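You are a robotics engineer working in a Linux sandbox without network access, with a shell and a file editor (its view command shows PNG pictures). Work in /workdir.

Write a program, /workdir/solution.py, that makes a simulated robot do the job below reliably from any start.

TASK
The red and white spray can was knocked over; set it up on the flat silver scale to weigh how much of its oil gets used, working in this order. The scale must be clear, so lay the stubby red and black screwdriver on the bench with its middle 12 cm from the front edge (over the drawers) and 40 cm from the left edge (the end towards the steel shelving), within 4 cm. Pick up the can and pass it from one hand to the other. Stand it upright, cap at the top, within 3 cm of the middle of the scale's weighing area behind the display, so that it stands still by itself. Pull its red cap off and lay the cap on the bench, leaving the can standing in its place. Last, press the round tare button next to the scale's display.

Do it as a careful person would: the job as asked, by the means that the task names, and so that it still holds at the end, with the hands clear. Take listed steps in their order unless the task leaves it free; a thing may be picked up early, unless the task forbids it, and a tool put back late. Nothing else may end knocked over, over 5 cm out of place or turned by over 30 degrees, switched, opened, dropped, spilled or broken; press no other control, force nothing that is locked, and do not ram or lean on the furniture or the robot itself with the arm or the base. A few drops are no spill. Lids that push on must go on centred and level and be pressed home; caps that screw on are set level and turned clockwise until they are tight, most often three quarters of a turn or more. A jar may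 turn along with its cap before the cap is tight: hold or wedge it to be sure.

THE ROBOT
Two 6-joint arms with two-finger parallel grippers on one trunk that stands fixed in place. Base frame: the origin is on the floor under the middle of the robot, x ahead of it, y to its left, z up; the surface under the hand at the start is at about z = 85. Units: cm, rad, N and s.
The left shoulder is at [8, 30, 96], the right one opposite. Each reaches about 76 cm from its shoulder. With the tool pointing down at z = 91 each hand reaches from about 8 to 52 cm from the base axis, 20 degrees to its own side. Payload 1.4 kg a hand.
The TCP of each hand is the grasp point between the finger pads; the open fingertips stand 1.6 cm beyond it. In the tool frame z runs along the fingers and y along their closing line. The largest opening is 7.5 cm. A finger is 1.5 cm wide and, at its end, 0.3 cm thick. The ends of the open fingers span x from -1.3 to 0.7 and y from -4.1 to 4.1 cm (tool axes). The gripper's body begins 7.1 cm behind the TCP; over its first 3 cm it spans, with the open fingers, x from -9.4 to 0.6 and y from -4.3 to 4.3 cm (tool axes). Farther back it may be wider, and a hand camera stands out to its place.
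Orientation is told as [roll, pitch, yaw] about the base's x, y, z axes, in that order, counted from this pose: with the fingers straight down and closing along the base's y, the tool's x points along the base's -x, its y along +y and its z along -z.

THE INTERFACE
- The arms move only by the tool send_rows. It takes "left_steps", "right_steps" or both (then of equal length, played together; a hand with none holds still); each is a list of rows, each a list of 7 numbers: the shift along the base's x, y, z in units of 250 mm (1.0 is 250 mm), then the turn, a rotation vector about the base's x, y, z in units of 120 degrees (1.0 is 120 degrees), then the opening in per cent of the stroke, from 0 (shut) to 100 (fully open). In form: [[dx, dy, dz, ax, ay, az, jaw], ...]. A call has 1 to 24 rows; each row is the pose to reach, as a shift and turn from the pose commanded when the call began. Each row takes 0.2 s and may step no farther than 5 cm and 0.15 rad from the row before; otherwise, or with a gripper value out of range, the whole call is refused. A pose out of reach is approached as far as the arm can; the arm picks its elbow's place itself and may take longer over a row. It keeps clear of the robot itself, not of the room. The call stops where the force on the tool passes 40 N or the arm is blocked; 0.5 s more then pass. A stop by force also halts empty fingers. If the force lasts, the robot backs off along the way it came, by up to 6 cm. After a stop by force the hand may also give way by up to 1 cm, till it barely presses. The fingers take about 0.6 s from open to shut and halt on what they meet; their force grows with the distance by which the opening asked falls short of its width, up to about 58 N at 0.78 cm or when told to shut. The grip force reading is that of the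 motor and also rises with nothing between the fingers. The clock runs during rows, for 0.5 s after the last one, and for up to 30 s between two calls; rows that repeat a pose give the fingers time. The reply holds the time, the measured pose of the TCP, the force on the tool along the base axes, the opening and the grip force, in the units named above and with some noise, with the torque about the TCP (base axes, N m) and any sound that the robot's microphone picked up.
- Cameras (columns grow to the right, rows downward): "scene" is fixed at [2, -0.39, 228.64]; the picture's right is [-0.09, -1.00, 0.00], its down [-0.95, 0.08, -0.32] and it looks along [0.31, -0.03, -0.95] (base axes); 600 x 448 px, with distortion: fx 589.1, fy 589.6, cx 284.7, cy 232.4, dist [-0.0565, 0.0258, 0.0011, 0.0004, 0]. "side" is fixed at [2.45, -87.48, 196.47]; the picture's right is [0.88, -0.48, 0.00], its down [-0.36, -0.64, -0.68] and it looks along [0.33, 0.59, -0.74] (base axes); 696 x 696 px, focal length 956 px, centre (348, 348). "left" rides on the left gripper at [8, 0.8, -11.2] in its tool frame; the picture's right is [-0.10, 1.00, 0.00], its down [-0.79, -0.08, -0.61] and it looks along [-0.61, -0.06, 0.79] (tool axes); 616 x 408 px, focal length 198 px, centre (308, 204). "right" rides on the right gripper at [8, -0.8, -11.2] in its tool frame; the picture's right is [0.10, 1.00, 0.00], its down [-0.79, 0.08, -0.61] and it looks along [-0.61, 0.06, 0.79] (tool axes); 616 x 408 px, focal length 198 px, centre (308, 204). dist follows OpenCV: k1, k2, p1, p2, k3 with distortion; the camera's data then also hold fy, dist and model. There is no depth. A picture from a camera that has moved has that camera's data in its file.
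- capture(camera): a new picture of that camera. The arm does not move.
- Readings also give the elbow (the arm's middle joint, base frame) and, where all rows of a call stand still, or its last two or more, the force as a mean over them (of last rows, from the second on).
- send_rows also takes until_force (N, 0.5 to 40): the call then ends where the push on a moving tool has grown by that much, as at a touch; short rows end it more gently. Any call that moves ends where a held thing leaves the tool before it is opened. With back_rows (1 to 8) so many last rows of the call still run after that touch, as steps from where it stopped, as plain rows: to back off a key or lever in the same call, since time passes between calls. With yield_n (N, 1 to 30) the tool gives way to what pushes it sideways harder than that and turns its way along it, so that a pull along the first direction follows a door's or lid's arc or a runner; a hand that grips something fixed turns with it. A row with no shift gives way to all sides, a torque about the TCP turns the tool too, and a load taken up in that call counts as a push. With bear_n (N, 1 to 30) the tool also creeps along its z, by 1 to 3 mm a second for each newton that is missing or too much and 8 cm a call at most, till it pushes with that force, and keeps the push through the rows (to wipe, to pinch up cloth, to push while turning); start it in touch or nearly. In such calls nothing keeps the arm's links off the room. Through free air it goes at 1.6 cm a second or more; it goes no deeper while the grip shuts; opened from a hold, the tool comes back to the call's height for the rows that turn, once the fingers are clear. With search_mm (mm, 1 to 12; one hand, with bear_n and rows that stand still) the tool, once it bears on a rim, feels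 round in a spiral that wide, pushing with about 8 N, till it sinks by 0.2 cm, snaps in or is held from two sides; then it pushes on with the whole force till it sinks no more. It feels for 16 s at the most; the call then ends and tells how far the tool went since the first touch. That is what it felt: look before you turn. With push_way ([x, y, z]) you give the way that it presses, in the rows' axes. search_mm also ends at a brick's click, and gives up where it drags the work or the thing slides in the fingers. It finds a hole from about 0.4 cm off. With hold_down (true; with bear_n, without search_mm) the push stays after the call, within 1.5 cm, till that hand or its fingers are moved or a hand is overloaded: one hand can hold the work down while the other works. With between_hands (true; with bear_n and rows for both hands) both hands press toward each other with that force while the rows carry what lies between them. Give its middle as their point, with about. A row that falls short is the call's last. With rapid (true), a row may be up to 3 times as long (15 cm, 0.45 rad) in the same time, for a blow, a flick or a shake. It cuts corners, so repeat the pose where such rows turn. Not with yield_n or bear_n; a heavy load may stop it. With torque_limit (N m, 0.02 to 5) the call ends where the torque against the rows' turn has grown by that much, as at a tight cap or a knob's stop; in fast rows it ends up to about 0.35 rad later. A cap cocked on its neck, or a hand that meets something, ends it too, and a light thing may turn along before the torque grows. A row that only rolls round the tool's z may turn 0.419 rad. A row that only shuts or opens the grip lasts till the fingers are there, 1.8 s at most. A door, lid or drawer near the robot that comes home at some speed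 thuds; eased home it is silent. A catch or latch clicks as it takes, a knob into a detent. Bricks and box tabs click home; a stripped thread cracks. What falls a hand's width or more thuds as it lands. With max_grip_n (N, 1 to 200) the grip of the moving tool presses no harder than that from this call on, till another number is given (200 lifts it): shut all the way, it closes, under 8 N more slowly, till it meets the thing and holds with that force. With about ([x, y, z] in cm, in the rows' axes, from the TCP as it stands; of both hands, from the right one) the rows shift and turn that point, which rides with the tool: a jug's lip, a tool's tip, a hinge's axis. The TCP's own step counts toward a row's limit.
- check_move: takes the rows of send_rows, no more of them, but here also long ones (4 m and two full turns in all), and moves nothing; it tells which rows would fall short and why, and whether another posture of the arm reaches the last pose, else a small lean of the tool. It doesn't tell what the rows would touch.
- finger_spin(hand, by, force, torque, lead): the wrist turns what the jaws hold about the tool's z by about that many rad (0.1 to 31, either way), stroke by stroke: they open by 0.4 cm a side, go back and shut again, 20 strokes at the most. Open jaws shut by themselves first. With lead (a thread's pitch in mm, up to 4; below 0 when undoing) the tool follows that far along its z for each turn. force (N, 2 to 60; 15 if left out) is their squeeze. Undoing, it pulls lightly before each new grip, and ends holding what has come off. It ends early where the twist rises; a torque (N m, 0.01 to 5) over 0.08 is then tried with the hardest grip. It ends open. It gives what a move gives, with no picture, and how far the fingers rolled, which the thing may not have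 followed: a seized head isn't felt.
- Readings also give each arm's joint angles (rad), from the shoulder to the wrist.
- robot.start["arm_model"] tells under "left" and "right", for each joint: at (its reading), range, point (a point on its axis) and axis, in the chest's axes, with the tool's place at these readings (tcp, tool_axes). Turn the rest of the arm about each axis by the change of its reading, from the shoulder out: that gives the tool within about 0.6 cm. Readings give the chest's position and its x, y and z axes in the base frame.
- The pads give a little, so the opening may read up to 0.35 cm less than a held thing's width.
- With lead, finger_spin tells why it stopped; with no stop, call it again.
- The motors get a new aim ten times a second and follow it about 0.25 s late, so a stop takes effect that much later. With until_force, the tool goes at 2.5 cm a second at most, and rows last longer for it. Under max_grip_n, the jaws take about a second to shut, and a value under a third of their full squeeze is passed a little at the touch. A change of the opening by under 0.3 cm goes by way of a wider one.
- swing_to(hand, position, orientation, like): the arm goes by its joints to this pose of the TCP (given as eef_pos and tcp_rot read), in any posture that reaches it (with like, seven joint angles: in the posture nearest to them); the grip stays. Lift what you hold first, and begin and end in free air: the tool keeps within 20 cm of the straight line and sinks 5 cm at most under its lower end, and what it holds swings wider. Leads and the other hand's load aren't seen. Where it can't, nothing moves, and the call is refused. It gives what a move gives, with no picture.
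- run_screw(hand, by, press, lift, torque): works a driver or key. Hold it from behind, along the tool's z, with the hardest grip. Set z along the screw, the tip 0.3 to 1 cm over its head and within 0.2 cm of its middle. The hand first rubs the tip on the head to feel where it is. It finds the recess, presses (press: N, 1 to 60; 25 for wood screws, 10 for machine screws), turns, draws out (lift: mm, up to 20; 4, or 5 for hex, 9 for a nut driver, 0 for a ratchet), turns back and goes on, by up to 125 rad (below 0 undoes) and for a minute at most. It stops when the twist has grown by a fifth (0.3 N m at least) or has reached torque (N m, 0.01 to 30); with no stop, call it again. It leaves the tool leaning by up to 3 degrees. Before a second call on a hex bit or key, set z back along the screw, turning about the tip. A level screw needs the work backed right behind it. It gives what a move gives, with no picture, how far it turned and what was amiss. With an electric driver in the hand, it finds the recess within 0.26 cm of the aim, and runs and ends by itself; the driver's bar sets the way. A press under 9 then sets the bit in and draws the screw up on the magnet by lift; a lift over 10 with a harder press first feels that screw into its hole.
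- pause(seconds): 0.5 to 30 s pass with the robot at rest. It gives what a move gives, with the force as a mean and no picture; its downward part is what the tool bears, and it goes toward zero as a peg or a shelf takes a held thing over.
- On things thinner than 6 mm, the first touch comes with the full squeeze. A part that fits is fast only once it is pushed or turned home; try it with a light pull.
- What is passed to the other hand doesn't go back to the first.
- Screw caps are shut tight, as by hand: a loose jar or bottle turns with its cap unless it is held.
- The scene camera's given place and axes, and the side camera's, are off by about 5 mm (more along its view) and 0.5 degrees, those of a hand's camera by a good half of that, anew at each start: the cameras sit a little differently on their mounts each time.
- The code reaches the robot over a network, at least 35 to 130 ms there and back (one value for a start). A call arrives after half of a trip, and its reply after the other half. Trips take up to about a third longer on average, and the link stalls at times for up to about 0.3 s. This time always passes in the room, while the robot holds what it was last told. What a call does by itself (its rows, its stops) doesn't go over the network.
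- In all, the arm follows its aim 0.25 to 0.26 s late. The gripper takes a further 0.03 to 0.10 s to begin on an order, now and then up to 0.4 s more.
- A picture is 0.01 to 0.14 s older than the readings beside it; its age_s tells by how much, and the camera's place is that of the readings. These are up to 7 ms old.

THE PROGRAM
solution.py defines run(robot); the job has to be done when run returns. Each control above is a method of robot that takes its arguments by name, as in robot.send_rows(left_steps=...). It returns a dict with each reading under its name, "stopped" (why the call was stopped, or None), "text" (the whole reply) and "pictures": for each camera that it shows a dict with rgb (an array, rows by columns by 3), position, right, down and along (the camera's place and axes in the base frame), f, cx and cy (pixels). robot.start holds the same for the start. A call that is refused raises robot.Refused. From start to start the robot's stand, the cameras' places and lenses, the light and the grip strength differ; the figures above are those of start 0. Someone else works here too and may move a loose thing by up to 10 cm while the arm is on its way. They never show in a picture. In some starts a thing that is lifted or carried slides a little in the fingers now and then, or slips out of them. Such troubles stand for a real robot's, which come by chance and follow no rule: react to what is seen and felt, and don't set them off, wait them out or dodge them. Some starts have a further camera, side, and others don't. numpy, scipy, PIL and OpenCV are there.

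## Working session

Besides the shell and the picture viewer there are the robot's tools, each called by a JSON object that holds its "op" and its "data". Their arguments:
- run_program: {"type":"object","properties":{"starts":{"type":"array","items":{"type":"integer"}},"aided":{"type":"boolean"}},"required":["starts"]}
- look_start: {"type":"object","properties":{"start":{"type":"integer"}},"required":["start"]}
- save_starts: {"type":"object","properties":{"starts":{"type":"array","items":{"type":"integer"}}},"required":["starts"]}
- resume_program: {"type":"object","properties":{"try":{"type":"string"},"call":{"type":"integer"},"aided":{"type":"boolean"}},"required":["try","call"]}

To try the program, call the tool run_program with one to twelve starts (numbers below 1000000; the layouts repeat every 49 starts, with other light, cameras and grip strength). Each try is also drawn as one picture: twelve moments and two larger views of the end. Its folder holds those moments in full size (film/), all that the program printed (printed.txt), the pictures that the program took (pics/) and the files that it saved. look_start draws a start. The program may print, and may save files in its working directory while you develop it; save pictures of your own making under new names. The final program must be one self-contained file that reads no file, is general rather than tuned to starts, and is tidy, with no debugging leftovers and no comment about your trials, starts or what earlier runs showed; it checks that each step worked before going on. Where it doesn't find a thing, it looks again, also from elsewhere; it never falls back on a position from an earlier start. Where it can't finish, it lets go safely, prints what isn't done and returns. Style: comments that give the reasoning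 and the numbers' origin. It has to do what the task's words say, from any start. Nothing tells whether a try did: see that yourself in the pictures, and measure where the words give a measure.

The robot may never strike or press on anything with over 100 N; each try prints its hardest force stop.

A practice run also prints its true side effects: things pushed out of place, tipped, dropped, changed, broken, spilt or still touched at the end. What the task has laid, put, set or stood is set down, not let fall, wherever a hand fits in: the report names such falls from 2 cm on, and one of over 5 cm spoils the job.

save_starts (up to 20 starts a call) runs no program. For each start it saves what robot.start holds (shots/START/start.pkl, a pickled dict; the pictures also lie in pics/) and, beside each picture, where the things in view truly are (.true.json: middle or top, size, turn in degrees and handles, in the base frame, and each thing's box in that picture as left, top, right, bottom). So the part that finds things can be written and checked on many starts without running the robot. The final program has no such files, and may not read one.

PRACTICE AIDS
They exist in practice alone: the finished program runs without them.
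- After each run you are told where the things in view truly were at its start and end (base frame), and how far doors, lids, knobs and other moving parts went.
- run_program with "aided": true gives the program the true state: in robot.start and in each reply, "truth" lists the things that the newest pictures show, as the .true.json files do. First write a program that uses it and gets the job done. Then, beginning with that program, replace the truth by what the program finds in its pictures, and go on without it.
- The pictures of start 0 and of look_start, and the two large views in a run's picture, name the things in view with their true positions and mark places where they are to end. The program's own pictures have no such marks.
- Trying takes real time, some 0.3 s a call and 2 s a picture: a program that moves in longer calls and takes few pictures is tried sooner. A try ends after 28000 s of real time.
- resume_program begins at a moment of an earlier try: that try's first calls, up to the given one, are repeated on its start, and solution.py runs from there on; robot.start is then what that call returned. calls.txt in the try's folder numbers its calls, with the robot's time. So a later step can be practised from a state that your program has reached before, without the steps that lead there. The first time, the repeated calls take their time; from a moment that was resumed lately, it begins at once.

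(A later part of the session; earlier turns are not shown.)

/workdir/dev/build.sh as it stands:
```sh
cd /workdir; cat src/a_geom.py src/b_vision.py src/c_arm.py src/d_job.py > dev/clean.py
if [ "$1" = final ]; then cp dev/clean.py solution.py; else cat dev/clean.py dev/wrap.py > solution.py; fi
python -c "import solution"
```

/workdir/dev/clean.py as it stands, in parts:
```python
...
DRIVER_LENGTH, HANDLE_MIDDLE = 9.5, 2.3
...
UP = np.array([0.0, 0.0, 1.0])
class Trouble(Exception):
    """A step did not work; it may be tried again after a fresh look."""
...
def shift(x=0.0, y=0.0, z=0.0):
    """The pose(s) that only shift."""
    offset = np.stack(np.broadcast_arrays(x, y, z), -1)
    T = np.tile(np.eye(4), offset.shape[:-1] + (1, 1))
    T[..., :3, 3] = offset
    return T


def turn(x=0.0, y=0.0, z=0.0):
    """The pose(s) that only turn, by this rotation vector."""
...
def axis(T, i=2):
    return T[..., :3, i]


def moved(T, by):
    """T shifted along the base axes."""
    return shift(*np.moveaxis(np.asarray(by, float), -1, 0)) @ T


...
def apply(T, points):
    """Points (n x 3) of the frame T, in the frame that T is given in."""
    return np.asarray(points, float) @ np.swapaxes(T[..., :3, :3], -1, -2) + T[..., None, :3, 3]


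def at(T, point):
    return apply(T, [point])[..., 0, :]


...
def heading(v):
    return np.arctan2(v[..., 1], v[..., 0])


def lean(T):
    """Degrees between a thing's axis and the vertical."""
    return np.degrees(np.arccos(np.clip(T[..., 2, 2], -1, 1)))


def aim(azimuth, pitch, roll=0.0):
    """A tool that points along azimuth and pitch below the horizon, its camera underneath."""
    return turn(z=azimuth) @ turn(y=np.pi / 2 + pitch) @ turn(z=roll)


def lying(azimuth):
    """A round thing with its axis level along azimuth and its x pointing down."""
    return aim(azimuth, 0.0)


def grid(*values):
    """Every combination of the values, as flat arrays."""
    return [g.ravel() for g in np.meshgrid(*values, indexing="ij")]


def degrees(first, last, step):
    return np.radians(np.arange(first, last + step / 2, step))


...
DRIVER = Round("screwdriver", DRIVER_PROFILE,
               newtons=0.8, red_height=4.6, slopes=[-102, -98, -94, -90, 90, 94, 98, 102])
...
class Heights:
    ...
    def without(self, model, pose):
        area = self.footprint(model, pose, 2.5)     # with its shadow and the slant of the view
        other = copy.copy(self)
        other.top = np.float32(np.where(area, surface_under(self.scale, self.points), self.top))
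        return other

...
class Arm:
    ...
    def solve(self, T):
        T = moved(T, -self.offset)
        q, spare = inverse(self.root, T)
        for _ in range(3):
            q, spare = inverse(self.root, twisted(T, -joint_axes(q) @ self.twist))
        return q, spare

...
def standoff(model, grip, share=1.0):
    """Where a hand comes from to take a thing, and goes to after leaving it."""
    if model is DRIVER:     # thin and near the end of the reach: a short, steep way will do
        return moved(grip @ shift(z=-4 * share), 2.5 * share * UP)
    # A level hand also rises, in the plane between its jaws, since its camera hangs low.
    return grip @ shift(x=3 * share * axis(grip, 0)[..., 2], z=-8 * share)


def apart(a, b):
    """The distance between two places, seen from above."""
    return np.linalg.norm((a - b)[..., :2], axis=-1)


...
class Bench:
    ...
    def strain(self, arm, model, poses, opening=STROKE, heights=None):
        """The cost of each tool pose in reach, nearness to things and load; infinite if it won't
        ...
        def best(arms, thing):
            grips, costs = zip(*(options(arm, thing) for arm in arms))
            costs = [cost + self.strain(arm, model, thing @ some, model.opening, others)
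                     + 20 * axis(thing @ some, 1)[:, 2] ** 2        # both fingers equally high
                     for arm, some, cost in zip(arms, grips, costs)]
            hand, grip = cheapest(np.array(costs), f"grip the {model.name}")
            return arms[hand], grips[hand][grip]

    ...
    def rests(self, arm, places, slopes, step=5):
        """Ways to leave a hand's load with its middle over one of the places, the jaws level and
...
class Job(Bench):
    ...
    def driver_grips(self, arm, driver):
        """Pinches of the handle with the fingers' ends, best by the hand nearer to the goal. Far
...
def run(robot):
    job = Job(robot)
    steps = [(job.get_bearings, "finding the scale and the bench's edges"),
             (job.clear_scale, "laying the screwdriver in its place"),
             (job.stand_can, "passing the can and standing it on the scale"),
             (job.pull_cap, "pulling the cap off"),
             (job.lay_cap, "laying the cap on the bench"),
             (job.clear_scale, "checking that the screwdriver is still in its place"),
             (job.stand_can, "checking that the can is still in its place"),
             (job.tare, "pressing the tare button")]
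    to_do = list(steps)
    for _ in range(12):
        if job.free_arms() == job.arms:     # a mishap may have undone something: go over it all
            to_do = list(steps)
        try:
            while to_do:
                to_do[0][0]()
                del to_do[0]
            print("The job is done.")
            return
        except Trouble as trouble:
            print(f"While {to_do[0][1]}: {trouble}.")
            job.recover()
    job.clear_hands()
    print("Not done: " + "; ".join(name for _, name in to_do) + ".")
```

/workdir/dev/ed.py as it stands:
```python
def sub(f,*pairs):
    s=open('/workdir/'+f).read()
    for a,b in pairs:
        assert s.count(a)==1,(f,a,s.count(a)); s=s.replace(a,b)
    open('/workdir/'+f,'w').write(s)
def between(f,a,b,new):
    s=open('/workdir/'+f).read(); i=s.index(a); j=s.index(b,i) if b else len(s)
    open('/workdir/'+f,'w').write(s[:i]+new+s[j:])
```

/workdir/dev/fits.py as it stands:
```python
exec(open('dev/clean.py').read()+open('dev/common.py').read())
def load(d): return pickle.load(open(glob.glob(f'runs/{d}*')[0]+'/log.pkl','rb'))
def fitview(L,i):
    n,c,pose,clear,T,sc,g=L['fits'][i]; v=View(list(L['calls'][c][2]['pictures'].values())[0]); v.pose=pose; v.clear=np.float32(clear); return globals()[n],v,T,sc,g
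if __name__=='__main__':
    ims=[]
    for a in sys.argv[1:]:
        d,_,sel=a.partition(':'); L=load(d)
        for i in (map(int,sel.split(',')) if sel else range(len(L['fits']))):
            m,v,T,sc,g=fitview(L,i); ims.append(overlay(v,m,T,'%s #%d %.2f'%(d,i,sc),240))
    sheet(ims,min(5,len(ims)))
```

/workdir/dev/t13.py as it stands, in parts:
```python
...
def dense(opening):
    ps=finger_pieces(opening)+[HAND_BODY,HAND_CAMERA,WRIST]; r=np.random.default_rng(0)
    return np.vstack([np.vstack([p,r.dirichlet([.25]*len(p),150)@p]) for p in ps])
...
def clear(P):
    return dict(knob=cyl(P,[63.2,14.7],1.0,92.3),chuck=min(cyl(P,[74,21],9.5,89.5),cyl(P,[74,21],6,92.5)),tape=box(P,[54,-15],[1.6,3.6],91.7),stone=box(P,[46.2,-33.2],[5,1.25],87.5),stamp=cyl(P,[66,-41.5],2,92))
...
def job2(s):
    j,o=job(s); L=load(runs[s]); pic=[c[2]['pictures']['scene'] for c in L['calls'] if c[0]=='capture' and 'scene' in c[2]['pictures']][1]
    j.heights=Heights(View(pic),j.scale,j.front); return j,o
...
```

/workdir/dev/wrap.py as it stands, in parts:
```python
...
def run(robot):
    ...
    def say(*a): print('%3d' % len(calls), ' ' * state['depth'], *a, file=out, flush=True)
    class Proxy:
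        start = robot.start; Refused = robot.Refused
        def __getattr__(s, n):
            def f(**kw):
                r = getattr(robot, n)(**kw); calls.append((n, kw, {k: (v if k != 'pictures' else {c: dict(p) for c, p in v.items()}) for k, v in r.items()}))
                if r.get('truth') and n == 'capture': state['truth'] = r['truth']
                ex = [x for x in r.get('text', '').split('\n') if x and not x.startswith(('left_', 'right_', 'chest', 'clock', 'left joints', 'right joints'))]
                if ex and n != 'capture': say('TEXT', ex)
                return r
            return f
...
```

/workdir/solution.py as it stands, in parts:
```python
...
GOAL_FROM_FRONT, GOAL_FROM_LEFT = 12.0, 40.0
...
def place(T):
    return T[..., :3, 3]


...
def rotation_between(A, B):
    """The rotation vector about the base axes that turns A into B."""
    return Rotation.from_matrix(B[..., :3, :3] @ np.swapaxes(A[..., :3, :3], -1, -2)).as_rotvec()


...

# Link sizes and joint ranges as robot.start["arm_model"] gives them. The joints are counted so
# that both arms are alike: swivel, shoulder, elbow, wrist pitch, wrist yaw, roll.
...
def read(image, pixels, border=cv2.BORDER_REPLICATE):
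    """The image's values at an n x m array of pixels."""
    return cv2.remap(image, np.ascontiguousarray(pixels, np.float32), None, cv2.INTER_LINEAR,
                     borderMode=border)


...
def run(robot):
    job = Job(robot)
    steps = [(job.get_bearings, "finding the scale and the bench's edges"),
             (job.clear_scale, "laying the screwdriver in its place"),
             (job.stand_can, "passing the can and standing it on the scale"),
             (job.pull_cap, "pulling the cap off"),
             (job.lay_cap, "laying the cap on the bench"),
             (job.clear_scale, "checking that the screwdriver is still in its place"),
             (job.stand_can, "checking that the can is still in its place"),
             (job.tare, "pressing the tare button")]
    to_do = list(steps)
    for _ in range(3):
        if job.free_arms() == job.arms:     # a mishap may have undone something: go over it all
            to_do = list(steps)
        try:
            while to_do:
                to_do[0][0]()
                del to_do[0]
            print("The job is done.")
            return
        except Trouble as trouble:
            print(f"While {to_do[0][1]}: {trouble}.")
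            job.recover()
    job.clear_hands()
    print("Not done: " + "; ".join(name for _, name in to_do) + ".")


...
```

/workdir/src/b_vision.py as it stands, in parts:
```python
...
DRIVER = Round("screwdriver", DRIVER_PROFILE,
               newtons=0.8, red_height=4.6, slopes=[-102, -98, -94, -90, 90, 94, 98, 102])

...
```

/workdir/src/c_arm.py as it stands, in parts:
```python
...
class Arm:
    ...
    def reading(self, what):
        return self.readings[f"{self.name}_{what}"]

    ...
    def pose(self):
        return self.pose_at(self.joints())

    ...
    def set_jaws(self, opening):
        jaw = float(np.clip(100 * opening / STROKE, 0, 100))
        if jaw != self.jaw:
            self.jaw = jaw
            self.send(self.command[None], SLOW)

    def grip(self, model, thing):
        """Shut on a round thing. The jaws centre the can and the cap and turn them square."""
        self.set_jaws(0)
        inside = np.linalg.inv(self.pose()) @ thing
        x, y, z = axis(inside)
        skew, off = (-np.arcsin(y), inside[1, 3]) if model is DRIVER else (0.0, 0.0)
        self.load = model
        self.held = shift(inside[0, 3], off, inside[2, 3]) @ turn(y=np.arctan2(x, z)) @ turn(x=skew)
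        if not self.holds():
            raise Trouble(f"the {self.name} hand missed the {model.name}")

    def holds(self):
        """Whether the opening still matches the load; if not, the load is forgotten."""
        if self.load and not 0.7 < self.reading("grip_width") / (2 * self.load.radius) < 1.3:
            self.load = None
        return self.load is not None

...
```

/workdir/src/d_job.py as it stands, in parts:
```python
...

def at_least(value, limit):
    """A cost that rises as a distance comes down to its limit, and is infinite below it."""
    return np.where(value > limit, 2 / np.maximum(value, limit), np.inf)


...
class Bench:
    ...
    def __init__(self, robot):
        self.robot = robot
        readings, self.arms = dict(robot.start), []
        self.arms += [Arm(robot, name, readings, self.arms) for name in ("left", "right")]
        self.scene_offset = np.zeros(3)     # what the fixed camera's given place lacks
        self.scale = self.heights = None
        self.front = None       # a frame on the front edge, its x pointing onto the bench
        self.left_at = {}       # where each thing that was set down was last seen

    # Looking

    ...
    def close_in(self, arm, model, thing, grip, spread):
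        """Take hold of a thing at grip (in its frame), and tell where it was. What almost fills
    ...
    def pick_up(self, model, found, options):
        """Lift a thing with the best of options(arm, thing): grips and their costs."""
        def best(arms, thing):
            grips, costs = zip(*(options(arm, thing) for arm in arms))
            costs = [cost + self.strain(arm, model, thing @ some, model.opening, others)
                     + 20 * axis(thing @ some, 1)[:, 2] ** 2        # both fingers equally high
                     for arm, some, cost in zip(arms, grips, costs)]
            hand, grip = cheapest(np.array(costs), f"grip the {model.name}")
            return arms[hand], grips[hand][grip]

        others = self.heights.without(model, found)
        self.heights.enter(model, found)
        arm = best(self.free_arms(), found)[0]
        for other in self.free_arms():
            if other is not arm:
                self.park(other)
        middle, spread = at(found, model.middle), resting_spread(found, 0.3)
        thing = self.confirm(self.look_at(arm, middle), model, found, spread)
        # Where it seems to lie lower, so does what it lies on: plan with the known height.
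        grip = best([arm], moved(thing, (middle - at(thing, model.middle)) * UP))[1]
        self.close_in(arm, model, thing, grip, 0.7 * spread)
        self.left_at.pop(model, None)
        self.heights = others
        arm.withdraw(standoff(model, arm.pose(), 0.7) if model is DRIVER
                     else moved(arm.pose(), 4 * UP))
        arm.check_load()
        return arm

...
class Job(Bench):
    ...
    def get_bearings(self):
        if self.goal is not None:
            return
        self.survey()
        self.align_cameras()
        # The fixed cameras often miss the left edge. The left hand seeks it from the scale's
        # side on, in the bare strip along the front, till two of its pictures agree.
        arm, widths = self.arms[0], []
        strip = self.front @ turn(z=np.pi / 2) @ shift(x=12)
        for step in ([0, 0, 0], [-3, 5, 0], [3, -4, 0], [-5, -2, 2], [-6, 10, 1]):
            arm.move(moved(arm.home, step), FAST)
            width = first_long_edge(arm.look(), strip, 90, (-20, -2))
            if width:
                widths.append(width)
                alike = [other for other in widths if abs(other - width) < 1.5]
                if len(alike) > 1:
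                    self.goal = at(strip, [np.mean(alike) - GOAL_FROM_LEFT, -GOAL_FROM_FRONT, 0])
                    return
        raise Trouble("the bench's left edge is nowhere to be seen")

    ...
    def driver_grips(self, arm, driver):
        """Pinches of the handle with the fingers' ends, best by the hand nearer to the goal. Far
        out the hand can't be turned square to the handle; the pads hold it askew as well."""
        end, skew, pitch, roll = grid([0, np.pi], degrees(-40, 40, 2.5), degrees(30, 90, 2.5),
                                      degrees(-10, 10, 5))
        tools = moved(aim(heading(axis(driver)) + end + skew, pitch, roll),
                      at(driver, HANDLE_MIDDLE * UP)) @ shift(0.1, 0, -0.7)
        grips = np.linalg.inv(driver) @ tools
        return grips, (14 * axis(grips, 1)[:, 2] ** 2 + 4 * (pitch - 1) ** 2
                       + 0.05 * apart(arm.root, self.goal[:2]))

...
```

{"op": "resume_program", "data": {"try": "022_start123", "call": 29, "aided": true}}

```text
start 123: the program crashed; ended at 60 s after 0 calls; force stops 0; side effects: none; picture: runs/024_start123/film.png
truly, at the start (base frame, cm): stubby screwdriver middle [62.8, -5.0, 88.4], turned -90.0 degrees; loading bench top [68.5, -7.5, 85.0], turned -90.0 degrees; penetrating oil can middle [64.4, -37.6, 88.3], turned -150.0 degrees; parts scale pan top [64.8, -5.0, 86.8], turned -90.0 degrees; parts scale tare button middle [54.4, -10.5, 86.9], slid to -0.0 (shut 0.0, open 0.2); oilstone middle [51.2, -38.2, 86.2], turned -1.0 degrees; sponge middle [60.0, 35.0, 86.6]; tape measure middle [59.0, -20.0, 88.3], turned -90.0 degrees; clamp drawer middle [55.1, -36.0, 72.1], slid to 0.0 (shut 0.0, open 38.0); tool drawer middle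 [55.1, 21.0, 72.1], slid to 0.0 (shut 0.0, open 38.0); job card middle [70.5, -31.0, 85.1], turned -86.0 degrees; lid middle [67.9, -43.9, 88.3], turned -150.0 degrees; parts scale middle [63.0, -5.0, 85.9], turned -90.0 degrees; aluminium offcut middle [69.2, 47.0, 86.1], turned -90.0 degrees; aluminium offcut middle [71.0, 43.9, 85.8], turned -90.0 degrees; scrap tin middle [71.0, 46.0, 88.0], turned -90.0 degrees
truly, at the end (base frame, cm): stubby screwdriver middle [67.7, -6.4, 88.4], turned -95.0 degrees; loading bench top [68.5, -7.5, 85.0], turned -90.0 degrees; penetrating oil can middle [64.4, -37.6, 88.3], turned -150.0 degrees; parts scale pan top [64.8, -5.0, 86.8], turned -90.0 degrees; parts scale tare button middle [54.4, -10.5, 86.9], slid to -0.0 (shut 0.0, open 0.2); oilstone middle [51.2, -38.2, 86.2], turned -1.0 degrees; sponge middle [60.0, 35.0, 86.6]; tape measure middle [59.0, -20.0, 88.3], turned -90.0 degrees; clamp drawer middle [55.1, -36.0, 72.1], slid to 0.0 (shut 0.0, open 38.0); lid middle [67.9, -43.9, 88.3], turned -150.0 degrees; aluminium offcut middle [69.2, 47.0, 86.1], turned -90.0 degrees; scrap tin middle [71.0, 46.0, 88.0], turned -90.0 degrees; inspection stamp middle [71.0, -46.5, 88.5], turned -148.0 degrees; aluminium offcut middle [71.0, 43.9, 85.8], turned -90.0 degrees; ink pad middle [67.5, -56.0, 85.6], turned -93.0 degrees; tool drawer middle [55.1, 21.0, 72.1], slid to 0.0 (shut 0.0, open 38.0)
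truly, parts that move: parts scale tare button slides from 0 (shut) to 2 (open) mm: -0 at the start, -0 to -0 on the way, -0 at the end; clamp drawer slides from 0 (shut) to 380 (open) mm: 0 at the start, 0 to 0 on the way, 0 at the end; tool drawer slides from 0 (shut) to 380 (open) mm: 0 at the start, 0 to 0 on the way, 0 at the end; chuck lever turns from 0 (shut) to 100 (open) degrees: 90.3 at the start, 90.3 to 90.3 on the way, 90.3 at the end; right chuck jaw slides from 0 (shut) to 10 (open) mm: 7.9 at the start, 7.9 to 7.9 on the way, 7.9 at the end; left chuck jaw slides from 0 (shut) to 10 (open) mm: 7.9 at the start, 7.9 to 7.9 on the way, 7.9 at the end; rear chuck jaw slides from 0 (shut) to 10 (open) mm: 7.9 at the start, 7.9 to 7.9 on the way, 7.9 at the end
9, in __init__
    super().__init__(robot)
    ~~~~~~~~~~~~~~~~^^^^^^^
  File "solution.py", line 1065, in __init__
    self.arms += [Arm(robot, name, readings, self.arms) for name in ("left", "right")]
                  ~~~^^^^^^^^^^^^^^^^^^^^^^^^^^^^^^^^^^
  File "solution.py", line 776, in __init__
    self.camera = np.linalg.inv(self.read_pose()) @ View(robot.start["pictures"][name]).pose
                                                         ~~~~~~~~~~~~~~~~~~~~~~~^^^^^^
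KeyError: 'left'

Traceback (most recent call last):
  File "solution.py", line 1725, in run
    j = state.get('job'); say('goal', j.goal, 'offs', [a.offset for a in j.arms], 'twists', [np.degrees(a.twist) for a in j.arms])
                                      ^^^^^^
AttributeError: 'NoneType' object has no attribute 'goal'
```

```bash
cd /workdir && python - <<'E'
import pickle
exec(open('/workdir/dev/ed.py').read())
S=pickle.load(open('shots/1/start.pkl','rb'))
am={n:{'point':[[float(x) for x in S['arm_model'][n]['point'][0]]]} for n in('left','right')}; print(am)
sub('dev/wrap.py',("""    class Proxy:
        start = robot.start; Refused""","""    st = dict(robot.start)
    if 'left' not in (st.get('pictures') or {}):     # resumed from an earlier try
        st['pictures'] = {c: robot.capture(camera=c)['pictures'][c] for c in ('left', 'right', 'scene')}
    st.setdefault('arm_model', %r)
    class Proxy:
        start = st; Refused""" % am))
E
sh dev/build.sh && sed -i 's/for _ in range(12):/for _ in range(2):/; s/    to_do = list(steps)$/    steps = steps[:2]; to_do = list(steps)/' solution.py && python -c "import solution" && echo ok
```

```text
{'left': {'point': [[6.0, 30.0, -4.09]]}, 'right': {'point': [[6.0, -30.0, -4.09]]}}
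ok
```

{"op": "resume_program", "data": {"try": "022_start123", "call": 29, "aided": true}}

```text
start 123: the program ran to its end; ended at 156 s after 57 calls; force stops 0; side effects: none; picture: runs/025_start123/film.png
truly, at the start (base frame, cm): stubby screwdriver middle [62.8, -5.0, 88.4], turned -90.0 degrees; loading bench top [68.5, -7.5, 85.0], turned -90.0 degrees; penetrating oil can middle [64.4, -37.6, 88.3], turned -150.0 degrees; parts scale pan top [64.8, -5.0, 86.8], turned -90.0 degrees; parts scale tare button middle [54.4, -10.5, 86.9], slid to -0.0 (shut 0.0, open 0.2); oilstone middle [51.2, -38.2, 86.2], turned -1.0 degrees; sponge middle [60.0, 35.0, 86.6]; tape measure middle [59.0, -20.0, 88.3], turned -90.0 degrees; clamp drawer middle [55.1, -36.0, 72.1], slid to 0.0 (shut 0.0, open 38.0); tool drawer middle [55.1, 21.0, 72.1], slid to 0.0 (shut 0.0, open 38.0); job card middle [70.5, -31.0, 85.1], turned -86.0 degrees; lid middle [67.9, -43.9, 88.3], turned -150.0 degrees; parts scale middle [63.0, -5.0, 85.9], turned -90.0 degrees; aluminium offcut middle [69.2, 47.0, 86.1], turned -90.0 degrees; aluminium offcut middle [71.0, 43.9, 85.8], turned -90.0 degrees; scrap tin middle [71.0, 46.0, 88.0], turned -90.0 degrees
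truly, at the end (base frame, cm): stubby screwdriver middle [67.8, -6.3, 88.4], turned -95.0 degrees; loading bench top [68.5, -7.5, 85.0], turned -90.0 degrees; penetrating oil can middle [64.4, -37.6, 88.3], turned -150.0 degrees; parts scale pan top [64.8, -5.0, 86.8], turned -90.0 degrees; parts scale tare button middle [54.4, -10.5, 86.9], slid to -0.0 (shut 0.0, open 0.2); oilstone middle [51.2, -38.2, 86.2], turned -1.0 degrees; sponge middle [60.0, 35.0, 86.6]; tape measure middle [59.0, -20.0, 88.3], turned -90.0 degrees; lid middle [67.9, -43.9, 88.3], turned -150.0 degrees; clamp drawer middle [55.1, -36.0, 72.1], slid to 0.0 (shut 0.0, open 38.0); aluminium offcut middle [69.2, 47.0, 86.1], turned -90.0 degrees; inspection stamp middle [71.0, -46.5, 88.5], turned -148.0 degrees; scrap tin middle [71.0, 46.0, 88.0], turned -90.0 degrees; ink pad middle [67.5, -56.0, 85.6], turned -93.0 degrees; aluminium offcut middle [71.0, 43.9, 85.8], turned -90.0 degrees; job card middle [70.5, -31.0, 85.1], turned -86.0 degrees
truly, parts that move: parts scale tare button slides from 0 (shut) to 2 (open) mm: -0 at the start, -0 to -0 on the way, -0 at the end; clamp drawer slides from 0 (shut) to 380 (open) mm: 0 at the start, 0 to 0 on the way, 0 at the end; tool drawer slides from 0 (shut) to 380 (open) mm: 0 at the start, 0 to 0 on the way, 0 at the end; chuck lever turns from 0 (shut) to 100 (open) degrees: 90.3 at the start, 90.3 to 90.3 on the way, 90.3 at the end; right chuck jaw slides from 0 (shut) to 10 (open) mm: 7.9 at the start, 7.9 to 7.9 on the way, 7.9 at the end; left chuck jaw slides from 0 (shut) to 10 (open) mm: 7.9 at the start, 7.9 to 7.9 on the way, 7.9 at the end; rear chuck jaw slides from 0 (shut) to 10 (open) mm: 7.9 at the start, 7.9 to 7.9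 on the way, 7.9 at the end
While laying the screwdriver in its place: the right hand missed the screwdriver.
While laying the screwdriver in its place: the right hand missed the screwdriver.
Not done: laying the screwdriver in its place.
```

```bash
cd /workdir && sed -n '/clear_scale/,/recover/p' runs/025_start123/trace.txt | head -24 | cut -c1-190; cat dev/full.py; ls runs/025_start123/pics | grep png | tr '\n' ' '
```

```text
 17  ===== clear_scale
 18  l travel [ 31.  40. 105.] az20 p60 err [0.42 0.05 0.07] [-0.2  1.1 -0.6] sp4.8 w 7.51
 19  FIT#3 scale 0.56 [62.7 -5.1 86.8] az0 p-90 moved [ 0. -0.  0.] 
 19  FIT#4 can 0.72 [ 60.  -30.9  88.3] az-60 p-0 search true [64.4, -37.6, 88.3] tilt 90 est-true [-0.38 -0.36  0.  ]
 19  FIT#5 screwdriver 0.54 [68.1 -1.9 88.5] az-98 p-0 search true [67.7, -6.4, 88.4] tilt 0 est-true [-0.26 -0.22  0.1 ]
 20  r travel [ 52.5 -12.3 103. ] az21 p50 err [ 0.27 -0.13 -0.22] [-0.2  0.3  0.3] sp6.3 w 7.53
 20  r jaws 7.5 7.53 0.1 [ 52.2 -12.6 103. ] az21 p50
 21  r .look twist [-1.2   2.11 -0.19 -1.96] n 3 off [ 0.11 -0.13 -0.21] mount [ 0.1  -0.01  0.05]
 21  .rival 0.54 [67.8 -2.2 88.5] az-100 p-0
 21  FIT#6 screwdriver 0.55 [68.2 -2.  88.2] az-100 p0 moved [-0.1  -0.01 -0.3 ] true [67.7, -6.4, 88.4] tilt 0 est-true [-0.35 -0.23 -0.2 ]
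 22  r jaws 6.4 6.38 0.1 [ 52.3 -12.6 103. ] az21 p50
 23  r travel [64.9 -6.6 93.5] az40 p38 err [-0.    0.2  -0.04] [-0.1 -0.1  0. ] sp3.3 w 6.38
 24  r .look twist [-0.71  2.22  0.13 -1.67] n 4 off [ 0.11 -0.13 -0.21] mount [ 0.1  -0.01  0.05]
 24  .rival 0.58 [68.2 -2.6 88.5] az-107 p-0
 24  FIT#7 screwdriver 0.60 [68.3 -2.4 88.5] az-104 p2 moved [-0.17 -0.33  0.17] true [67.7, -6.4, 88.4] tilt 0 est-true [-0.53 -0.56 -0.03]
 25  r .move [65.9 -5.7 91.3] az40 p38 err [-0.04  0.14 -0.17] [-0.4  0.1 -0.2] sp2.8 w 6.38
 26  r .move [65.9 -5.7 91.3] az40 p38 err [-0.21  0.19 -0.07] [-0.  -0.3 -0.1] sp2.8 w 6.38
 27  r .move [65.9 -5.7 91.3] az40 p38 err [ 0.23 -0.01  0.05] [-0.1  0.4  0.1] sp2.8 w 6.38
 27  r settle [65.9 -5.7 91.3] az40 p38 err [ 0.23 -0.01  0.05] [-0.1  0.4  0.1] sp2.8 w 6.38
 28  r .move [67.3 -4.6 88.6] az40 p38 err [-0.17  0.02 -0.07] [ 0.2 -0.2  0.1] sp1.9 w 6.38
 28  r settle [67.3 -4.6 88.6] az40 p38 err [-0.17  0.02 -0.07] [ 0.2 -0.2  0.1] sp1.9 w 6.38
 29  r jaws 0.0 5.19 60.4 [67.4 -4.6 88.7] az39 p37
 29  TROUBLE the right hand missed the screwdriver
 29  ===== recover
exec(open('dev/fits.py').read().split("if __name__")[0])
ims=[]
for a in sys.argv[1:]:
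    d,_,sel=a.partition(':'); L=load(d)
    for i in map(int,sel.split(',')):
        m,v,T,sc,g=fitview(L,i); im=np.uint8(255*(v.rgb/255)**.75); im[v.clear==0]=im[v.clear==0]*.6+[0,0,60]
        for X,col in ((g,(255,255,0)),(T,(0,255,0))):
            if X is None or not isinstance(m,Round): continue
            P=outline_of(v,m,X)
            for p in np.clip(v.project(P),-999,999): cv2.circle(im,(int(p[0]*16),int(p[1]*16)),20,col,-1,cv2.LINE_AA,4)
        im=cv2.resize(im[::-1,::-1] if im.shape[0]==408 else im,(520,344),interpolation=cv2.INTER_AREA); cv2.putText(im,'%s #%d %.2f'%(d,i,sc),(3,14),0,.5,(255,255,0),1,cv2.LINE_AA); ims.append(im)
sheet(ims,min(3,len(ims)))
040_left.png 041_right.png 042_scene.png 048_scene.png 049_left.png 052_left.png 054_right.png 057_right.png 061_left.png 063_left.png 065_scene.png 068_right.png 071_right.png 084_scene.png 088_right.png 093_right.png 
```

```bash
cd /workdir && for d in runs/0{1[0-9],2[0-9]}_start*; do [ -f $d/trace.txt ] && grep -q "TROUBLE the screwdriver \(is not where\|no longer\)" $d/trace.txt && echo $d $(grep "FIT.*screwdriver" $d/trace.txt | grep -o "true \[[^]]*,[^]]*\]" | uniq | head -3); done; echo; for d in runs/0{1[4-9],2[0-9]}_start*; do [ -f $d/trace.txt ] && grep "jaws 0.0" $d/trace.txt | head -1 | awk -v d=${d#runs/} '{print d,$2,$5,$(NF-1),$NF}'; done | tr '\n' ';'
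```

```text
runs/012_start2 true [57.8, -10.0, 88.4]
runs/012_start3 true [52.8, -5.0, 88.4]
runs/012_start5 true [57.8, 0.0, 88.4]
runs/014_start6 true [62.8, -5.0, 88.4] true [56.4, -3.1, 88.4] true [56.0, -1.4, 91.6]
runs/014_start8 true [52.8, -5.0, 88.4] true [60.0, -4.5, 88.5] true [60.3, -2.5, 91.3]
runs/017_start16 true [62.8, -5.0, 88.4] true [49.2, 15.8, 86.6]
runs/021_start5 true [57.8, 0.0, 88.4] true [51.9, -0.2, 88.4] true [44.1, 19.7, 86.6]
runs/023_start123 true [62.8, -5.0, 88.4] true [49.0, 15.2, 86.6]

014_start1 l 3.74 az-71 p33;014_start5 l 3.5 az-82 p35;014_start6 l 3.46 az-79 p40;014_start7 l 3.92 az-72 p32;014_start8 l 3.19 az-72 p37;014_start9 l 3.62 az-80 p32;017_start10 l 3.51 az-82 p40;017_start12 l 3.8 az-75 p32;017_start13 l 3.51 az-82 p45;017_start14 l 3.58 az-81 p33;017_start16 l 3.67 az-72 p33;017_start7 l 3.8 az-75 p32;018_start15 l 3.62 az-80 p35;018_start17 l 3.7 az-78 p32;018_start18 l 3.55 az-86 p42;018_start19 l 3.52 az-84 p38;018_start20 l 3.48 az-82 p37;018_start21 l 3.94 az-68 p32;021_start1 l 3.94 az-71 p32;021_start10 l 3.56 az-81 p40;021_start19 l 3.56 az-85 p35;021_start2 l 3.56 az-81 p32;021_start3 l 3.51 az-86 p42;021_start4 l 3.54 az-80 p38;021_start5 l 3.54 az-75 p50;023_start123 l 3.92 az-69 p33;025_start123 r 5.19 az39 p37;
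```

```bash
cd /workdir && cat > dev/t21.py <<'E'
exec(open('dev/t13.py').read().split("\nif __name__")[0])
j,o=job2(1); H=dense(6.4)
def wide(arm,driver):
        end, skew, pitch, roll = grid([0, np.pi], degrees(-90, 90, 5), degrees(25, 60, 2.5), degrees(-10, 10, 10))
        tools = moved(aim(heading(axis(driver)) + end + skew, pitch, roll), at(driver, HANDLE_MIDDLE * UP)) @ shift(0.1, 0, -0.7)
        grips = np.linalg.inv(driver) @ tools
        return grips, (14 * axis(grips, 1)[:, 2] ** 2 + 4 * (pitch - 1) ** 2+ 0.05 * apart(arm.root, j.goal[:2]))
for f in (j.driver_grips,wide):
  for dx in (0,2,4,5,6,7,8,9,10):
    out=[]
    for dy in (-3,0,3):
        T=moved(lying(-np.pi/2)@shift(z=-4.75),o+[57.8+dx,dy,88.5]); others=j.heights.without(DRIVER,T); best=None
        for arm in j.arms:
            g,c=f(arm,T); c=c+j.strain(arm,DRIVER,T@g,6.4,others)+20*axis(T@g,1)[:,2]**2
            if best is None or c.min()<best[0]: best=(c.min(),arm,T@g[c.argmin()])
        c,arm,G=best
        P=np.vstack([apply(standoff(DRIVER,G,t),H) for t in (0,.3,.6,1)])-o; k=min(clear(P).items(),key=lambda x:x[1])
        out.append('%s c%4.1f az%3.0f p%.0f sp%.1f %s %.1f'%(arm.name[0],c,np.degrees(heading(axis(G))),lean(G)-90,arm.solve(G)[1],*k) if np.isfinite(c) else '-')
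    print(dx,' | '.join(out))
E
python dev/t21.py
```

```text
0 l c 6.6 az-65 p33 sp1.5 knob 5.8 | l c 5.7 az-70 p33 sp1.5 knob 3.2 | l c 5.8 az-70 p33 sp2.4 knob 1.2
2 l c 9.0 az-55 p33 sp1.2 knob 5.4 | l c 7.4 az-62 p33 sp1.2 knob 2.6 | l c 7.8 az-65 p33 sp1.6 knob 0.1
4 r c18.4 az 50 p40 sp1.1 tape -1.5 | l c10.0 az-50 p33 sp1.2 knob 2.4 | l c10.0 az-57 p33 sp1.1 knob -0.1
5 r c20.9 az 50 p38 sp1.0 tape -1.6 | r c21.8 az 55 p33 sp1.2 tape -1.5 | l c11.1 az-52 p33 sp1.0 knob -0.1
6 r c22.9 az 50 p35 sp1.0 tape -1.6 | - | -
7 r c25.1 az 50 p33 sp0.8 tape -1.6 | - | -
8 - | - | -
9 - | - | -
10 - | - | -
0 l c 7.2 az-65 p33 sp1.2 knob 5.5 | l c 6.3 az-70 p33 sp1.2 knob 2.9 | l c 6.7 az-70 p35 sp1.3 knob 1.2
2 l c 9.8 az-55 p33 sp1.0 knob 5.2 | l c 8.1 az-60 p33 sp1.4 knob 2.4 | l c 8.9 az-65 p33 sp1.3 knob -0.0
4 r c15.8 az 25 p38 sp3.8 tape 3.8 | l c11.0 az-50 p33 sp1.0 knob 2.2 | l c11.7 az-55 p33 sp1.3 knob -0.6
5 r c16.4 az 25 p38 sp2.9 tape 3.7 | l c13.4 az-40 p33 sp1.0 knob 2.7 | l c13.2 az-50 p33 sp1.1 knob -0.6
6 r c17.1 az 25 p38 sp2.0 tape 3.2 | r c16.7 az 30 p38 sp0.8 tape 4.5 | l c15.1 az-45 p33 sp0.8 knob -0.6
7 r c17.8 az 20 p38 sp1.1 tape 4.2 | - | l c17.9 az-35 p33 sp0.7 knob -0.4
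8 - | - | -
9 - | - | -
10 - | - | -
```

```bash
cd /workdir && python - <<'E'
exec(open('/workdir/dev/ed.py').read())
sub('src/c_arm.py',
('''        """Whether the opening still matches the load; if not, the load is forgotten."""
        if self.load and not 0.7 < self.reading("grip_width") / (2 * self.load.radius) < 1.3:
''','''        """Whether the jaws are still kept apart by most of the load's width (or by more, if it
        is askew); if not, the load is forgotten."""
        width = self.reading("grip_width")
        if self.load and not 1.4 * self.load.radius < width < self.load.opening - 0.2:
'''))
sub('src/d_job.py',
("""        self.left_at = {}       # where each thing that was set down was last seen
""","""        self.left_at = {}       # where each thing that was set down was last seen
        self.tried = []         # the tool's poses in grips that have failed in a row
"""),
("""                     + 20 * axis(thing @ some, 1)[:, 2] ** 2        # both fingers equally high
""","""                     + 20 * axis(thing @ some, 1)[:, 2] ** 2        # both fingers equally high
                     + 3 * sum(alike(thing @ some, failed) for failed in self.tried)
"""),
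("""        self.close_in(arm, model, thing, grip, 0.7 * spread)
""","""        self.tried.append(thing @ grip)
        self.close_in(arm, model, thing, grip, 0.7 * spread)
        self.tried.clear()
"""),
("""def at_least(value, limit):
""",'''def alike(poses, other):
    """Whether poses are so near to another that a grip there would go the same way."""
    return ((apart(place(poses), place(other)) < 1.5)
            & (np.linalg.norm(rotation_between(other, poses), axis=-1) < 0.2))


def at_least(value, limit):
'''),
("""                alike = [other for other in widths if abs(other - width) < 1.5]
                if len(alike) > 1:
                    self.goal = at(strip, [np.mean(alike) - GOAL_FROM_LEFT, -GOAL_FROM_FRONT, 0])
""","""                agreed = [other for other in widths if abs(other - width) < 1.5]
                if len(agreed) > 1:
                    self.goal = at(strip, [np.mean(agreed) - GOAL_FROM_LEFT, -GOAL_FROM_FRONT, 0])
"""))
E
cat > dev/short.sh <<'E'
cd /workdir; sh dev/build.sh && sed -i 's/for _ in range(12):/for _ in range(4):/; s/^    to_do = list(steps)$/    steps = steps[:2]; to_do = list(steps)/' solution.py && python -c "import solution" && echo ok
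E
sh dev/short.sh
```

```text
ok
```

{"op": "resume_program", "data": {"try": "022_start123", "call": 29, "aided": true}}

```text
start 123: the program ran to its end; ended at 110 s after 32 calls; force stops 0; side effects: stubby screwdriver is still touched; picture: runs/026_start123/film.png
truly, at the start (base frame, cm): stubby screwdriver middle [62.8, -5.0, 88.4], turned -90.0 degrees; loading bench top [68.5, -7.5, 85.0], turned -90.0 degrees; penetrating oil can middle [64.4, -37.6, 88.3], turned -150.0 degrees; parts scale pan top [64.8, -5.0, 86.8], turned -90.0 degrees; parts scale tare button middle [54.4, -10.5, 86.9], slid to -0.0 (shut 0.0, open 0.2); oilstone middle [51.2, -38.2, 86.2], turned -1.0 degrees; sponge middle [60.0, 35.0, 86.6]; tape measure middle [59.0, -20.0, 88.3], turned -90.0 degrees; clamp drawer middle [55.1, -36.0, 72.1], slid to 0.0 (shut 0.0, open 38.0); tool drawer middle [55.1, 21.0, 72.1], slid to 0.0 (shut 0.0, open 38.0); job card middle [70.5, -31.0, 85.1], turned -86.0 degrees; lid middle [67.9, -43.9, 88.3], turned -150.0 degrees; parts scale middle [63.0, -5.0, 85.9], turned -90.0 degrees; aluminium offcut middle [69.2, 47.0, 86.1], turned -90.0 degrees; aluminium offcut middle [71.0, 43.9, 85.8], turned -90.0 degrees; scrap tin middle [71.0, 46.0, 88.0], turned -90.0 degrees
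truly, at the end (base frame, cm): stubby screwdriver middle [65.7, -7.3, 90.9], turned -94.0 degrees; loading bench top [68.5, -7.5, 85.0], turned -90.0 degrees; penetrating oil can middle [64.4, -37.6, 88.3], turned -150.0 degrees; parts scale pan top [64.8, -5.0, 86.8], turned -90.0 degrees; parts scale tare button middle [54.4, -10.5, 86.9], slid to -0.0 (shut 0.0, open 0.2); parts scale middle [63.0, -5.0, 85.9], turned -90.0 degrees; chuck lever middle [68.9, 10.1, 89.6], turned to 90.3 degrees (shut 0.0, open 100.0); tape measure middle [59.0, -20.0, 88.3], turned -90.0 degrees; right chuck jaw middle [76.8, 12.2, 91.1], slid to 0.79 (shut 0.0, open 1.0); round aluminium slug middle [85.8, -14.6, 87.0], turned -90.0 degrees; round aluminium slug middle [79.0, 16.0, 91.7], turned -87.0 degrees; spoked aluminium wheel middle [90.5, -1.0, 86.4], turned -80.0 degrees; round aluminium slug middle [85.8, -22.0, 87.0], turned -40.0 degrees; job card middle [70.5, -31.0, 85.1], turned -86.0 degrees; left chuck jaw middle [76.8, 19.8, 91.1], slid to 0.79 (shut 0.0, open 1.0); rear chuck jaw middle [83.4, 16.0, 91.1], slid to 0.79 (shut 0.0, open 1.0)
truly, parts that move: parts scale tare button slides from 0 (shut) to 2 (open) mm: -0 at the start, -0 to -0 on the way, -0 at the end; clamp drawer slides from 0 (shut) to 380 (open) mm: 0 at the start, 0 to 0 on the way, 0 at the end; tool drawer slides from 0 (shut) to 380 (open) mm: 0 at the start, 0 to 0 on the way, 0 at the end; chuck lever turns from 0 (shut) to 100 (open) degrees: 90.3 at the start, 90.3 to 90.3 on the way, 90.3 at the end; right chuck jaw slides from 0 (shut) to 10 (open) mm: 7.9 at the start, 7.9 to 7.9 on the way, 7.9 at the end; left chuck jaw slides from 0 (shut) to 10 (open) mm: 7.9 at the start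, 7.9 to 7.9 on the way, 7.9 at the end; rear chuck jaw slides from 0 (shut) to 10 (open) mm: 7.9 at the start, 7.9 to 7.9 on the way, 7.9 at the end
While laying the screwdriver in its place: there is no way to set the screwdriver down.
While laying the screwdriver in its place: there is no way to set the screwdriver down.
While laying the screwdriver in its place: there is no way to set the screwdriver down.
While laying the screwdriver in its place: there is no way to set the screwdriver down.
While putting things down, there is no way to set the screwdriver down.
While putting things down, there is no way to set the screwdriver down.
While putting things down, there is no way to set the screwdriver down.
The right hand still holds the screwdriver, rather than drop it.
Not done: laying the screwdriver in its place.
```

```bash
cd /workdir && python - <<'E'
exec(open('/workdir/dev/ed.py').read())
between('src/c_arm.py','        """Shut on a round thing.','        if not self.holds():\n            raise Trouble(f"the {self.name} hand missed',
'''        self.set_jaws(0)
        self.load, self.held = model, np.linalg.inv(self.pose()) @ thing
        if model is not DRIVER:     # the jaws centre the can and the cap and turn them square
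            x, _, z = axis(self.held)
            self.held = shift(*place(self.held) * [1, 0, 1]) @ turn(y=np.arctan2(x, z))
''')
sub('src/b_vision.py',("slopes=[-102, -98, -94, -90, 90, 94, 98, 102])","slopes=range(78, 103, 4))"))
E
sh dev/short.sh; cat > dev/t22.py <<'E'
# can every planned screwdriver grip be set down again?
exec(open('dev/t13.py').read().split("\nif __name__")[0])
H=dense(6.4)
for s in range(5):
  j,o=job2(s)
  out=[]
  for dx,dy,a in [(0,0,0),(5,-1.5,-8),(6,1,10),(7,0,-10),(4,-5,0),(3,5,0),(-6,0,10)]:
        T=moved(lying(np.radians(a-90))@shift(z=-4.75),o+[57.8+dx,dy,88.5]); h0=j.heights; others=j.heights.without(DRIVER,T); best=None
        for arm in j.arms:
            g,c=j.driver_grips(arm,T); c=c+j.strain(arm,DRIVER,T@g,6.4,others)+20*axis(T@g,1)[:,2]**2
            if best is None or c.min()<best[0]: best=(c.min(),arm,T@g[c.argmin()])
        c,arm,G=best
        if not np.isfinite(c): out.append('%s -'%((dx,dy,a),)); continue
        P=np.vstack([apply(standoff(DRIVER,G,t),H) for t in (0,.3,.6,1)])-o; k=min(clear(P).items(),key=lambda x:x[1])
        arm.load,arm.held=DRIVER,np.linalg.inv(G)@T; arm.readings[arm.name+'_grip_width']=3.6
        r,rc=j.rests(arm,j.goal[None],DRIVER.slopes); R=r[rc.argmin()]; arm.load=None
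        out.append('%s %s az%.0f p%.0f %s %.1f rest c%.1f sl%.0f'%((dx,dy,a),arm.name[0],np.degrees(heading(axis(G))),lean(G)-90,*k,rc.min(),lean(R)))
  print(s,' | '.join(out))
E
python dev/t22.py
```

```text
ok
0 (0, 0, 0) l az-80 p38 knob 3.8 rest c8.8 sl94 | (5, -1.5, -8) l az-68 p33 knob 2.0 rest c9.3 sl98 | (6, 1, 10) l az-67 p35 knob 2.2 rest c8.8 sl94 | (7, 0, -10) l az-62 p33 knob 1.2 rest c9.3 sl98 | (4, -5, 0) l az-72 p33 knob 2.8 rest c8.8 sl94 | (3, 5, 0) l az-72 p42 knob 0.7 rest c8.2 sl90 | (-6, 0, 10) l az-75 p50 knob 8.5 rest c8.2 sl90
1 (0, 0, 0) l az-70 p33 knob 3.2 rest c8.8 sl94 | (5, -1.5, -8) r az42 p38 tape -0.4 rest c9.0 sl86 | (6, 1, 10) l az-42 p33 knob 1.5 rest c9.2 sl98 | (7, 0, -10) - | (4, -5, 0) r az50 p40 tape -1.5 rest c8.5 sl90 | (3, 5, 0) l az-62 p33 knob -0.5 rest c8.8 sl94 | (-6, 0, 10) l az-72 p42 knob 8.3 rest c8.2 sl90
2 (0, 0, 0) l az-77 p33 knob 3.2 rest c8.8 sl94 | (5, -1.5, -8) r az47 p50 tape -0.1 rest c8.3 sl90 | (6, 1, 10) l az-60 p33 knob 1.8 rest c8.8 sl94 | (7, 0, -10) r az40 p45 tape 1.4 rest c8.2 sl90 | (4, -5, 0) r az58 p52 tape 0.1 rest c8.4 sl90 | (3, 5, 0) r az68 p42 tape 1.7 rest c8.2 sl90 | (-6, 0, 10) l az-75 p45 knob 8.2 rest c8.2 sl90
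3 (0, 0, 0) l az-82 p42 knob 4.2 rest c8.3 sl90 | (5, -1.5, -8) l az-66 p40 knob 2.6 rest c8.3 sl90 | (6, 1, 10) l az-65 p45 knob 3.1 rest c8.2 sl90 | (7, 0, -10) r az82 p33 tape 6.1 rest c9.2 sl82 | (4, -5, 0) l az-72 p35 knob 3.7 rest c8.8 sl94 | (3, 5, 0) l az-82 p45 knob 1.1 rest c8.2 sl90 | (-6, 0, 10) l az-80 p50 knob 8.1 rest c8.2 sl90
4 (0, 0, 0) l az-75 p40 knob 4.0 rest c8.2 sl90 | (5, -1.5, -8) l az-66 p33 knob 2.6 rest c9.3 sl98 | (6, 1, 10) l az-62 p35 knob 2.1 rest c8.8 sl94 | (7, 0, -10) l az-60 p33 knob 1.7 rest c9.3 sl98 | (4, -5, 0) l az-65 p33 knob 5.0 rest c8.8 sl94 | (3, 5, 0) r az65 p40 tape 1.4 rest c8.8 sl94 | (-6, 0, 10) l az-75 p48 knob 8.3 rest c8.2 sl90
```

```bash
cd /workdir && sed -i 's/degrees(-40, 40, 2.5), degrees(30, 90, 2.5)/degrees(-60, 60, 2.5), degrees(30, 90, 2.5)/' src/d_job.py && sh dev/short.sh && python dev/t22.py | sed 's/ rest c[0-9.]* sl[0-9]*//g'
```

```text
ok
0 (0, 0, 0) l az-80 p38 knob 3.8 | (5, -1.5, -8) l az-68 p33 knob 2.0 | (6, 1, 10) l az-67 p35 knob 2.2 | (7, 0, -10) l az-62 p33 knob 1.2 | (4, -5, 0) l az-72 p33 knob 2.8 | (3, 5, 0) l az-72 p42 knob 0.7 | (-6, 0, 10) l az-75 p50 knob 8.5
1 (0, 0, 0) l az-70 p33 knob 3.2 | (5, -1.5, -8) r az32 p38 tape 3.0 | (6, 1, 10) l az-42 p33 knob 1.5 | (7, 0, -10) - | (4, -5, 0) r az38 p42 tape 0.2 | (3, 5, 0) l az-62 p33 knob -0.5 | (-6, 0, 10) l az-72 p42 knob 8.3
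2 (0, 0, 0) l az-77 p33 knob 3.2 | (5, -1.5, -8) r az47 p50 tape -0.1 | (6, 1, 10) l az-60 p33 knob 1.8 | (7, 0, -10) r az32 p45 tape 2.4 | (4, -5, 0) r az58 p52 tape 0.1 | (3, 5, 0) r az68 p42 tape 1.7 | (-6, 0, 10) l az-75 p45 knob 8.2
3 (0, 0, 0) l az-82 p42 knob 4.2 | (5, -1.5, -8) l az-66 p40 knob 2.6 | (6, 1, 10) l az-65 p45 knob 3.1 | (7, 0, -10) r az82 p33 tape 6.1 | (4, -5, 0) l az-72 p35 knob 3.7 | (3, 5, 0) l az-82 p45 knob 1.1 | (-6, 0, 10) l az-80 p50 knob 8.1
4 (0, 0, 0) l az-75 p40 knob 4.0 | (5, -1.5, -8) l az-66 p33 knob 2.6 | (6, 1, 10) l az-62 p35 knob 2.1 | (7, 0, -10) r az32 p40 tape 2.1 | (4, -5, 0) l az-65 p33 knob 5.0 | (3, 5, 0) r az65 p40 tape 1.4 | (-6, 0, 10) l az-75 p48 knob 8.3
```

{"op": "resume_program", "data": {"try": "022_start123", "call": 29, "aided": true}}

```text
start 123: the program ran to its end; ended at 127 s after 43 calls; force stops 0; side effects: none; picture: runs/027_start123/film.png
truly, at the start (base frame, cm): stubby screwdriver middle [62.8, -5.0, 88.4], turned -90.0 degrees; loading bench top [68.5, -7.5, 85.0], turned -90.0 degrees; penetrating oil can middle [64.4, -37.6, 88.3], turned -150.0 degrees; parts scale pan top [64.8, -5.0, 86.8], turned -90.0 degrees; parts scale tare button middle [54.4, -10.5, 86.9], slid to -0.0 (shut 0.0, open 0.2); oilstone middle [51.2, -38.2, 86.2], turned -1.0 degrees; sponge middle [60.0, 35.0, 86.6]; tape measure middle [59.0, -20.0, 88.3], turned -90.0 degrees; clamp drawer middle [55.1, -36.0, 72.1], slid to 0.0 (shut 0.0, open 38.0); tool drawer middle [55.1, 21.0, 72.1], slid to 0.0 (shut 0.0, open 38.0); job card middle [70.5, -31.0, 85.1], turned -86.0 degrees; lid middle [67.9, -43.9, 88.3], turned -150.0 degrees; parts scale middle [63.0, -5.0, 85.9],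 turned -90.0 degrees; aluminium offcut middle [69.2, 47.0, 86.1], turned -90.0 degrees; aluminium offcut middle [71.0, 43.9, 85.8], turned -90.0 degrees; scrap tin middle [71.0, 46.0, 88.0], turned -90.0 degrees
truly, at the end (base frame, cm): stubby screwdriver middle [49.7, 15.4, 86.6], turned -69.0 degrees; loading bench top [68.5, -7.5, 85.0], turned -90.0 degrees; penetrating oil can middle [64.4, -37.6, 88.3], turned -150.0 degrees; parts scale pan top [64.8, -5.0, 86.8], turned -90.0 degrees; parts scale tare button middle [54.4, -10.5, 86.9], slid to -0.0 (shut 0.0, open 0.2); parts scale middle [63.0, -5.0, 85.9], turned -90.0 degrees; chuck lever middle [68.9, 10.1, 89.6], turned to 90.3 degrees (shut 0.0, open 100.0); sponge middle [60.0, 35.0, 86.6]; tape measure middle [59.0, -20.0, 88.3], turned -90.0 degrees; tool drawer middle [55.1, 21.0, 72.1], slid to 0.0 (shut 0.0, open 38.0); right chuck jaw middle [76.8, 12.2, 91.1], slid to 0.79 (shut 0.0, open 1.0); left chuck jaw middle [76.8, 19.8, 91.1], slid to 0.79 (shut 0.0, open 1.0); round aluminium slug middle [79.0, 16.0, 91.7], turned -87.0 degrees; aluminium offcut middle [69.2, 47.0, 86.1], turned -90.0 degrees; scrap tin middle [71.0, 46.0, 88.0], turned -90.0 degrees; aluminium offcut middle [71.0, 43.9, 85.8], turned -90.0 degrees
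truly, parts that move: parts scale tare button slides from 0 (shut) to 2 (open) mm: -0 at the start, -0 to -0 on the way, -0 at the end; clamp drawer slides from 0 (shut) to 380 (open) mm: 0 at the start, 0 to 0 on the way, 0 at the end; tool drawer slides from 0 (shut) to 380 (open) mm: 0 at the start, 0 to 0 on the way, 0 at the end; chuck lever turns from 0 (shut) to 100 (open) degrees: 90.3 at the start, 90.3 to 90.3 on the way, 90.3 at the end; right chuck jaw slides from 0 (shut) to 10 (open) mm: 7.9 at the start, 7.9 to 7.9 on the way, 7.9 at the end; left chuck jaw slides from 0 (shut) to 10 (open) mm: 7.9 at the start, 7.9 to 7.9 on the way, 7.9 at the end; rear chuck jaw slides from 0 (shut) to 10 (open) mm: 7.9 at the start, 7.9 to 7.9 on the way, 7.9 at the end
The job is done.
```

```bash
cd /workdir && sed -n '/clear_scale/,$p' runs/027_start123/trace.txt | grep "jaws\|push\|set_down\|FIT.*screw" | cut -c1-170
```

```text
 19  FIT#5 screwdriver 0.54 [68.1 -1.9 88.5] az-97 p-0 search true [67.7, -6.4, 88.4] tilt 0 est-true [-0.23 -0.21  0.1 ]
 20  r jaws 7.5 7.53 0.0 [ 52.2 -12.6 103. ] az21 p50
 21  FIT#6 screwdriver 0.56 [67.9 -2.1 88.2] az-100 p0 moved [-0.37 -0.12 -0.29] true [67.7, -6.4, 88.4] tilt 0 est-true [-0.6  -0.33 -0.19]
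 22  r jaws 6.4 6.41 0.1 [ 52.5 -12.5 103. ] az21 p50
 24  FIT#7 screwdriver 0.62 [68.3 -2.  88.3] az-104 p2 moved [-0.01  0.14 -0.04] true [67.7, -6.4, 88.4] tilt 0 est-true [-0.61 -0.19 -0.22]
 28  r jaws 0.0 5.35 60.0 [67.2 -4.5 88.7] az30 p37
 34  r push -2.2 [] at [48.32 17.06 87.05] p37.8 F [0.2, 0.9, 4.6] w 5.35
 34  r set_down [48.3 17.1 87.1] az55 p37 err [ 0.08 -0.04  0.04] [-0.1  0.4  0. ] sp5.8 w 5.35
 36  r jaws 6.9 6.92 0.0 [48.3 17.1 87.2] az55 p38
 39  r jaws 7.5 7.5 0.1 [ 40.9   6.5 102.8] az47 p50
 40  FIT#8 screwdriver 0.51 [48.  19.6 86.8] az-75 p1 moved [ 0.04 -0.01  0.01] true [49.7, 15.4, 86.6] tilt 0 est-true [-0.47 -0.36  0.11]
```

```bash
cd /workdir && sh dev/build.sh && python dev/mkfault.py 4:rcap1 9:lcan1 && python -c "import solution" && echo ok
```

```text
ok
```

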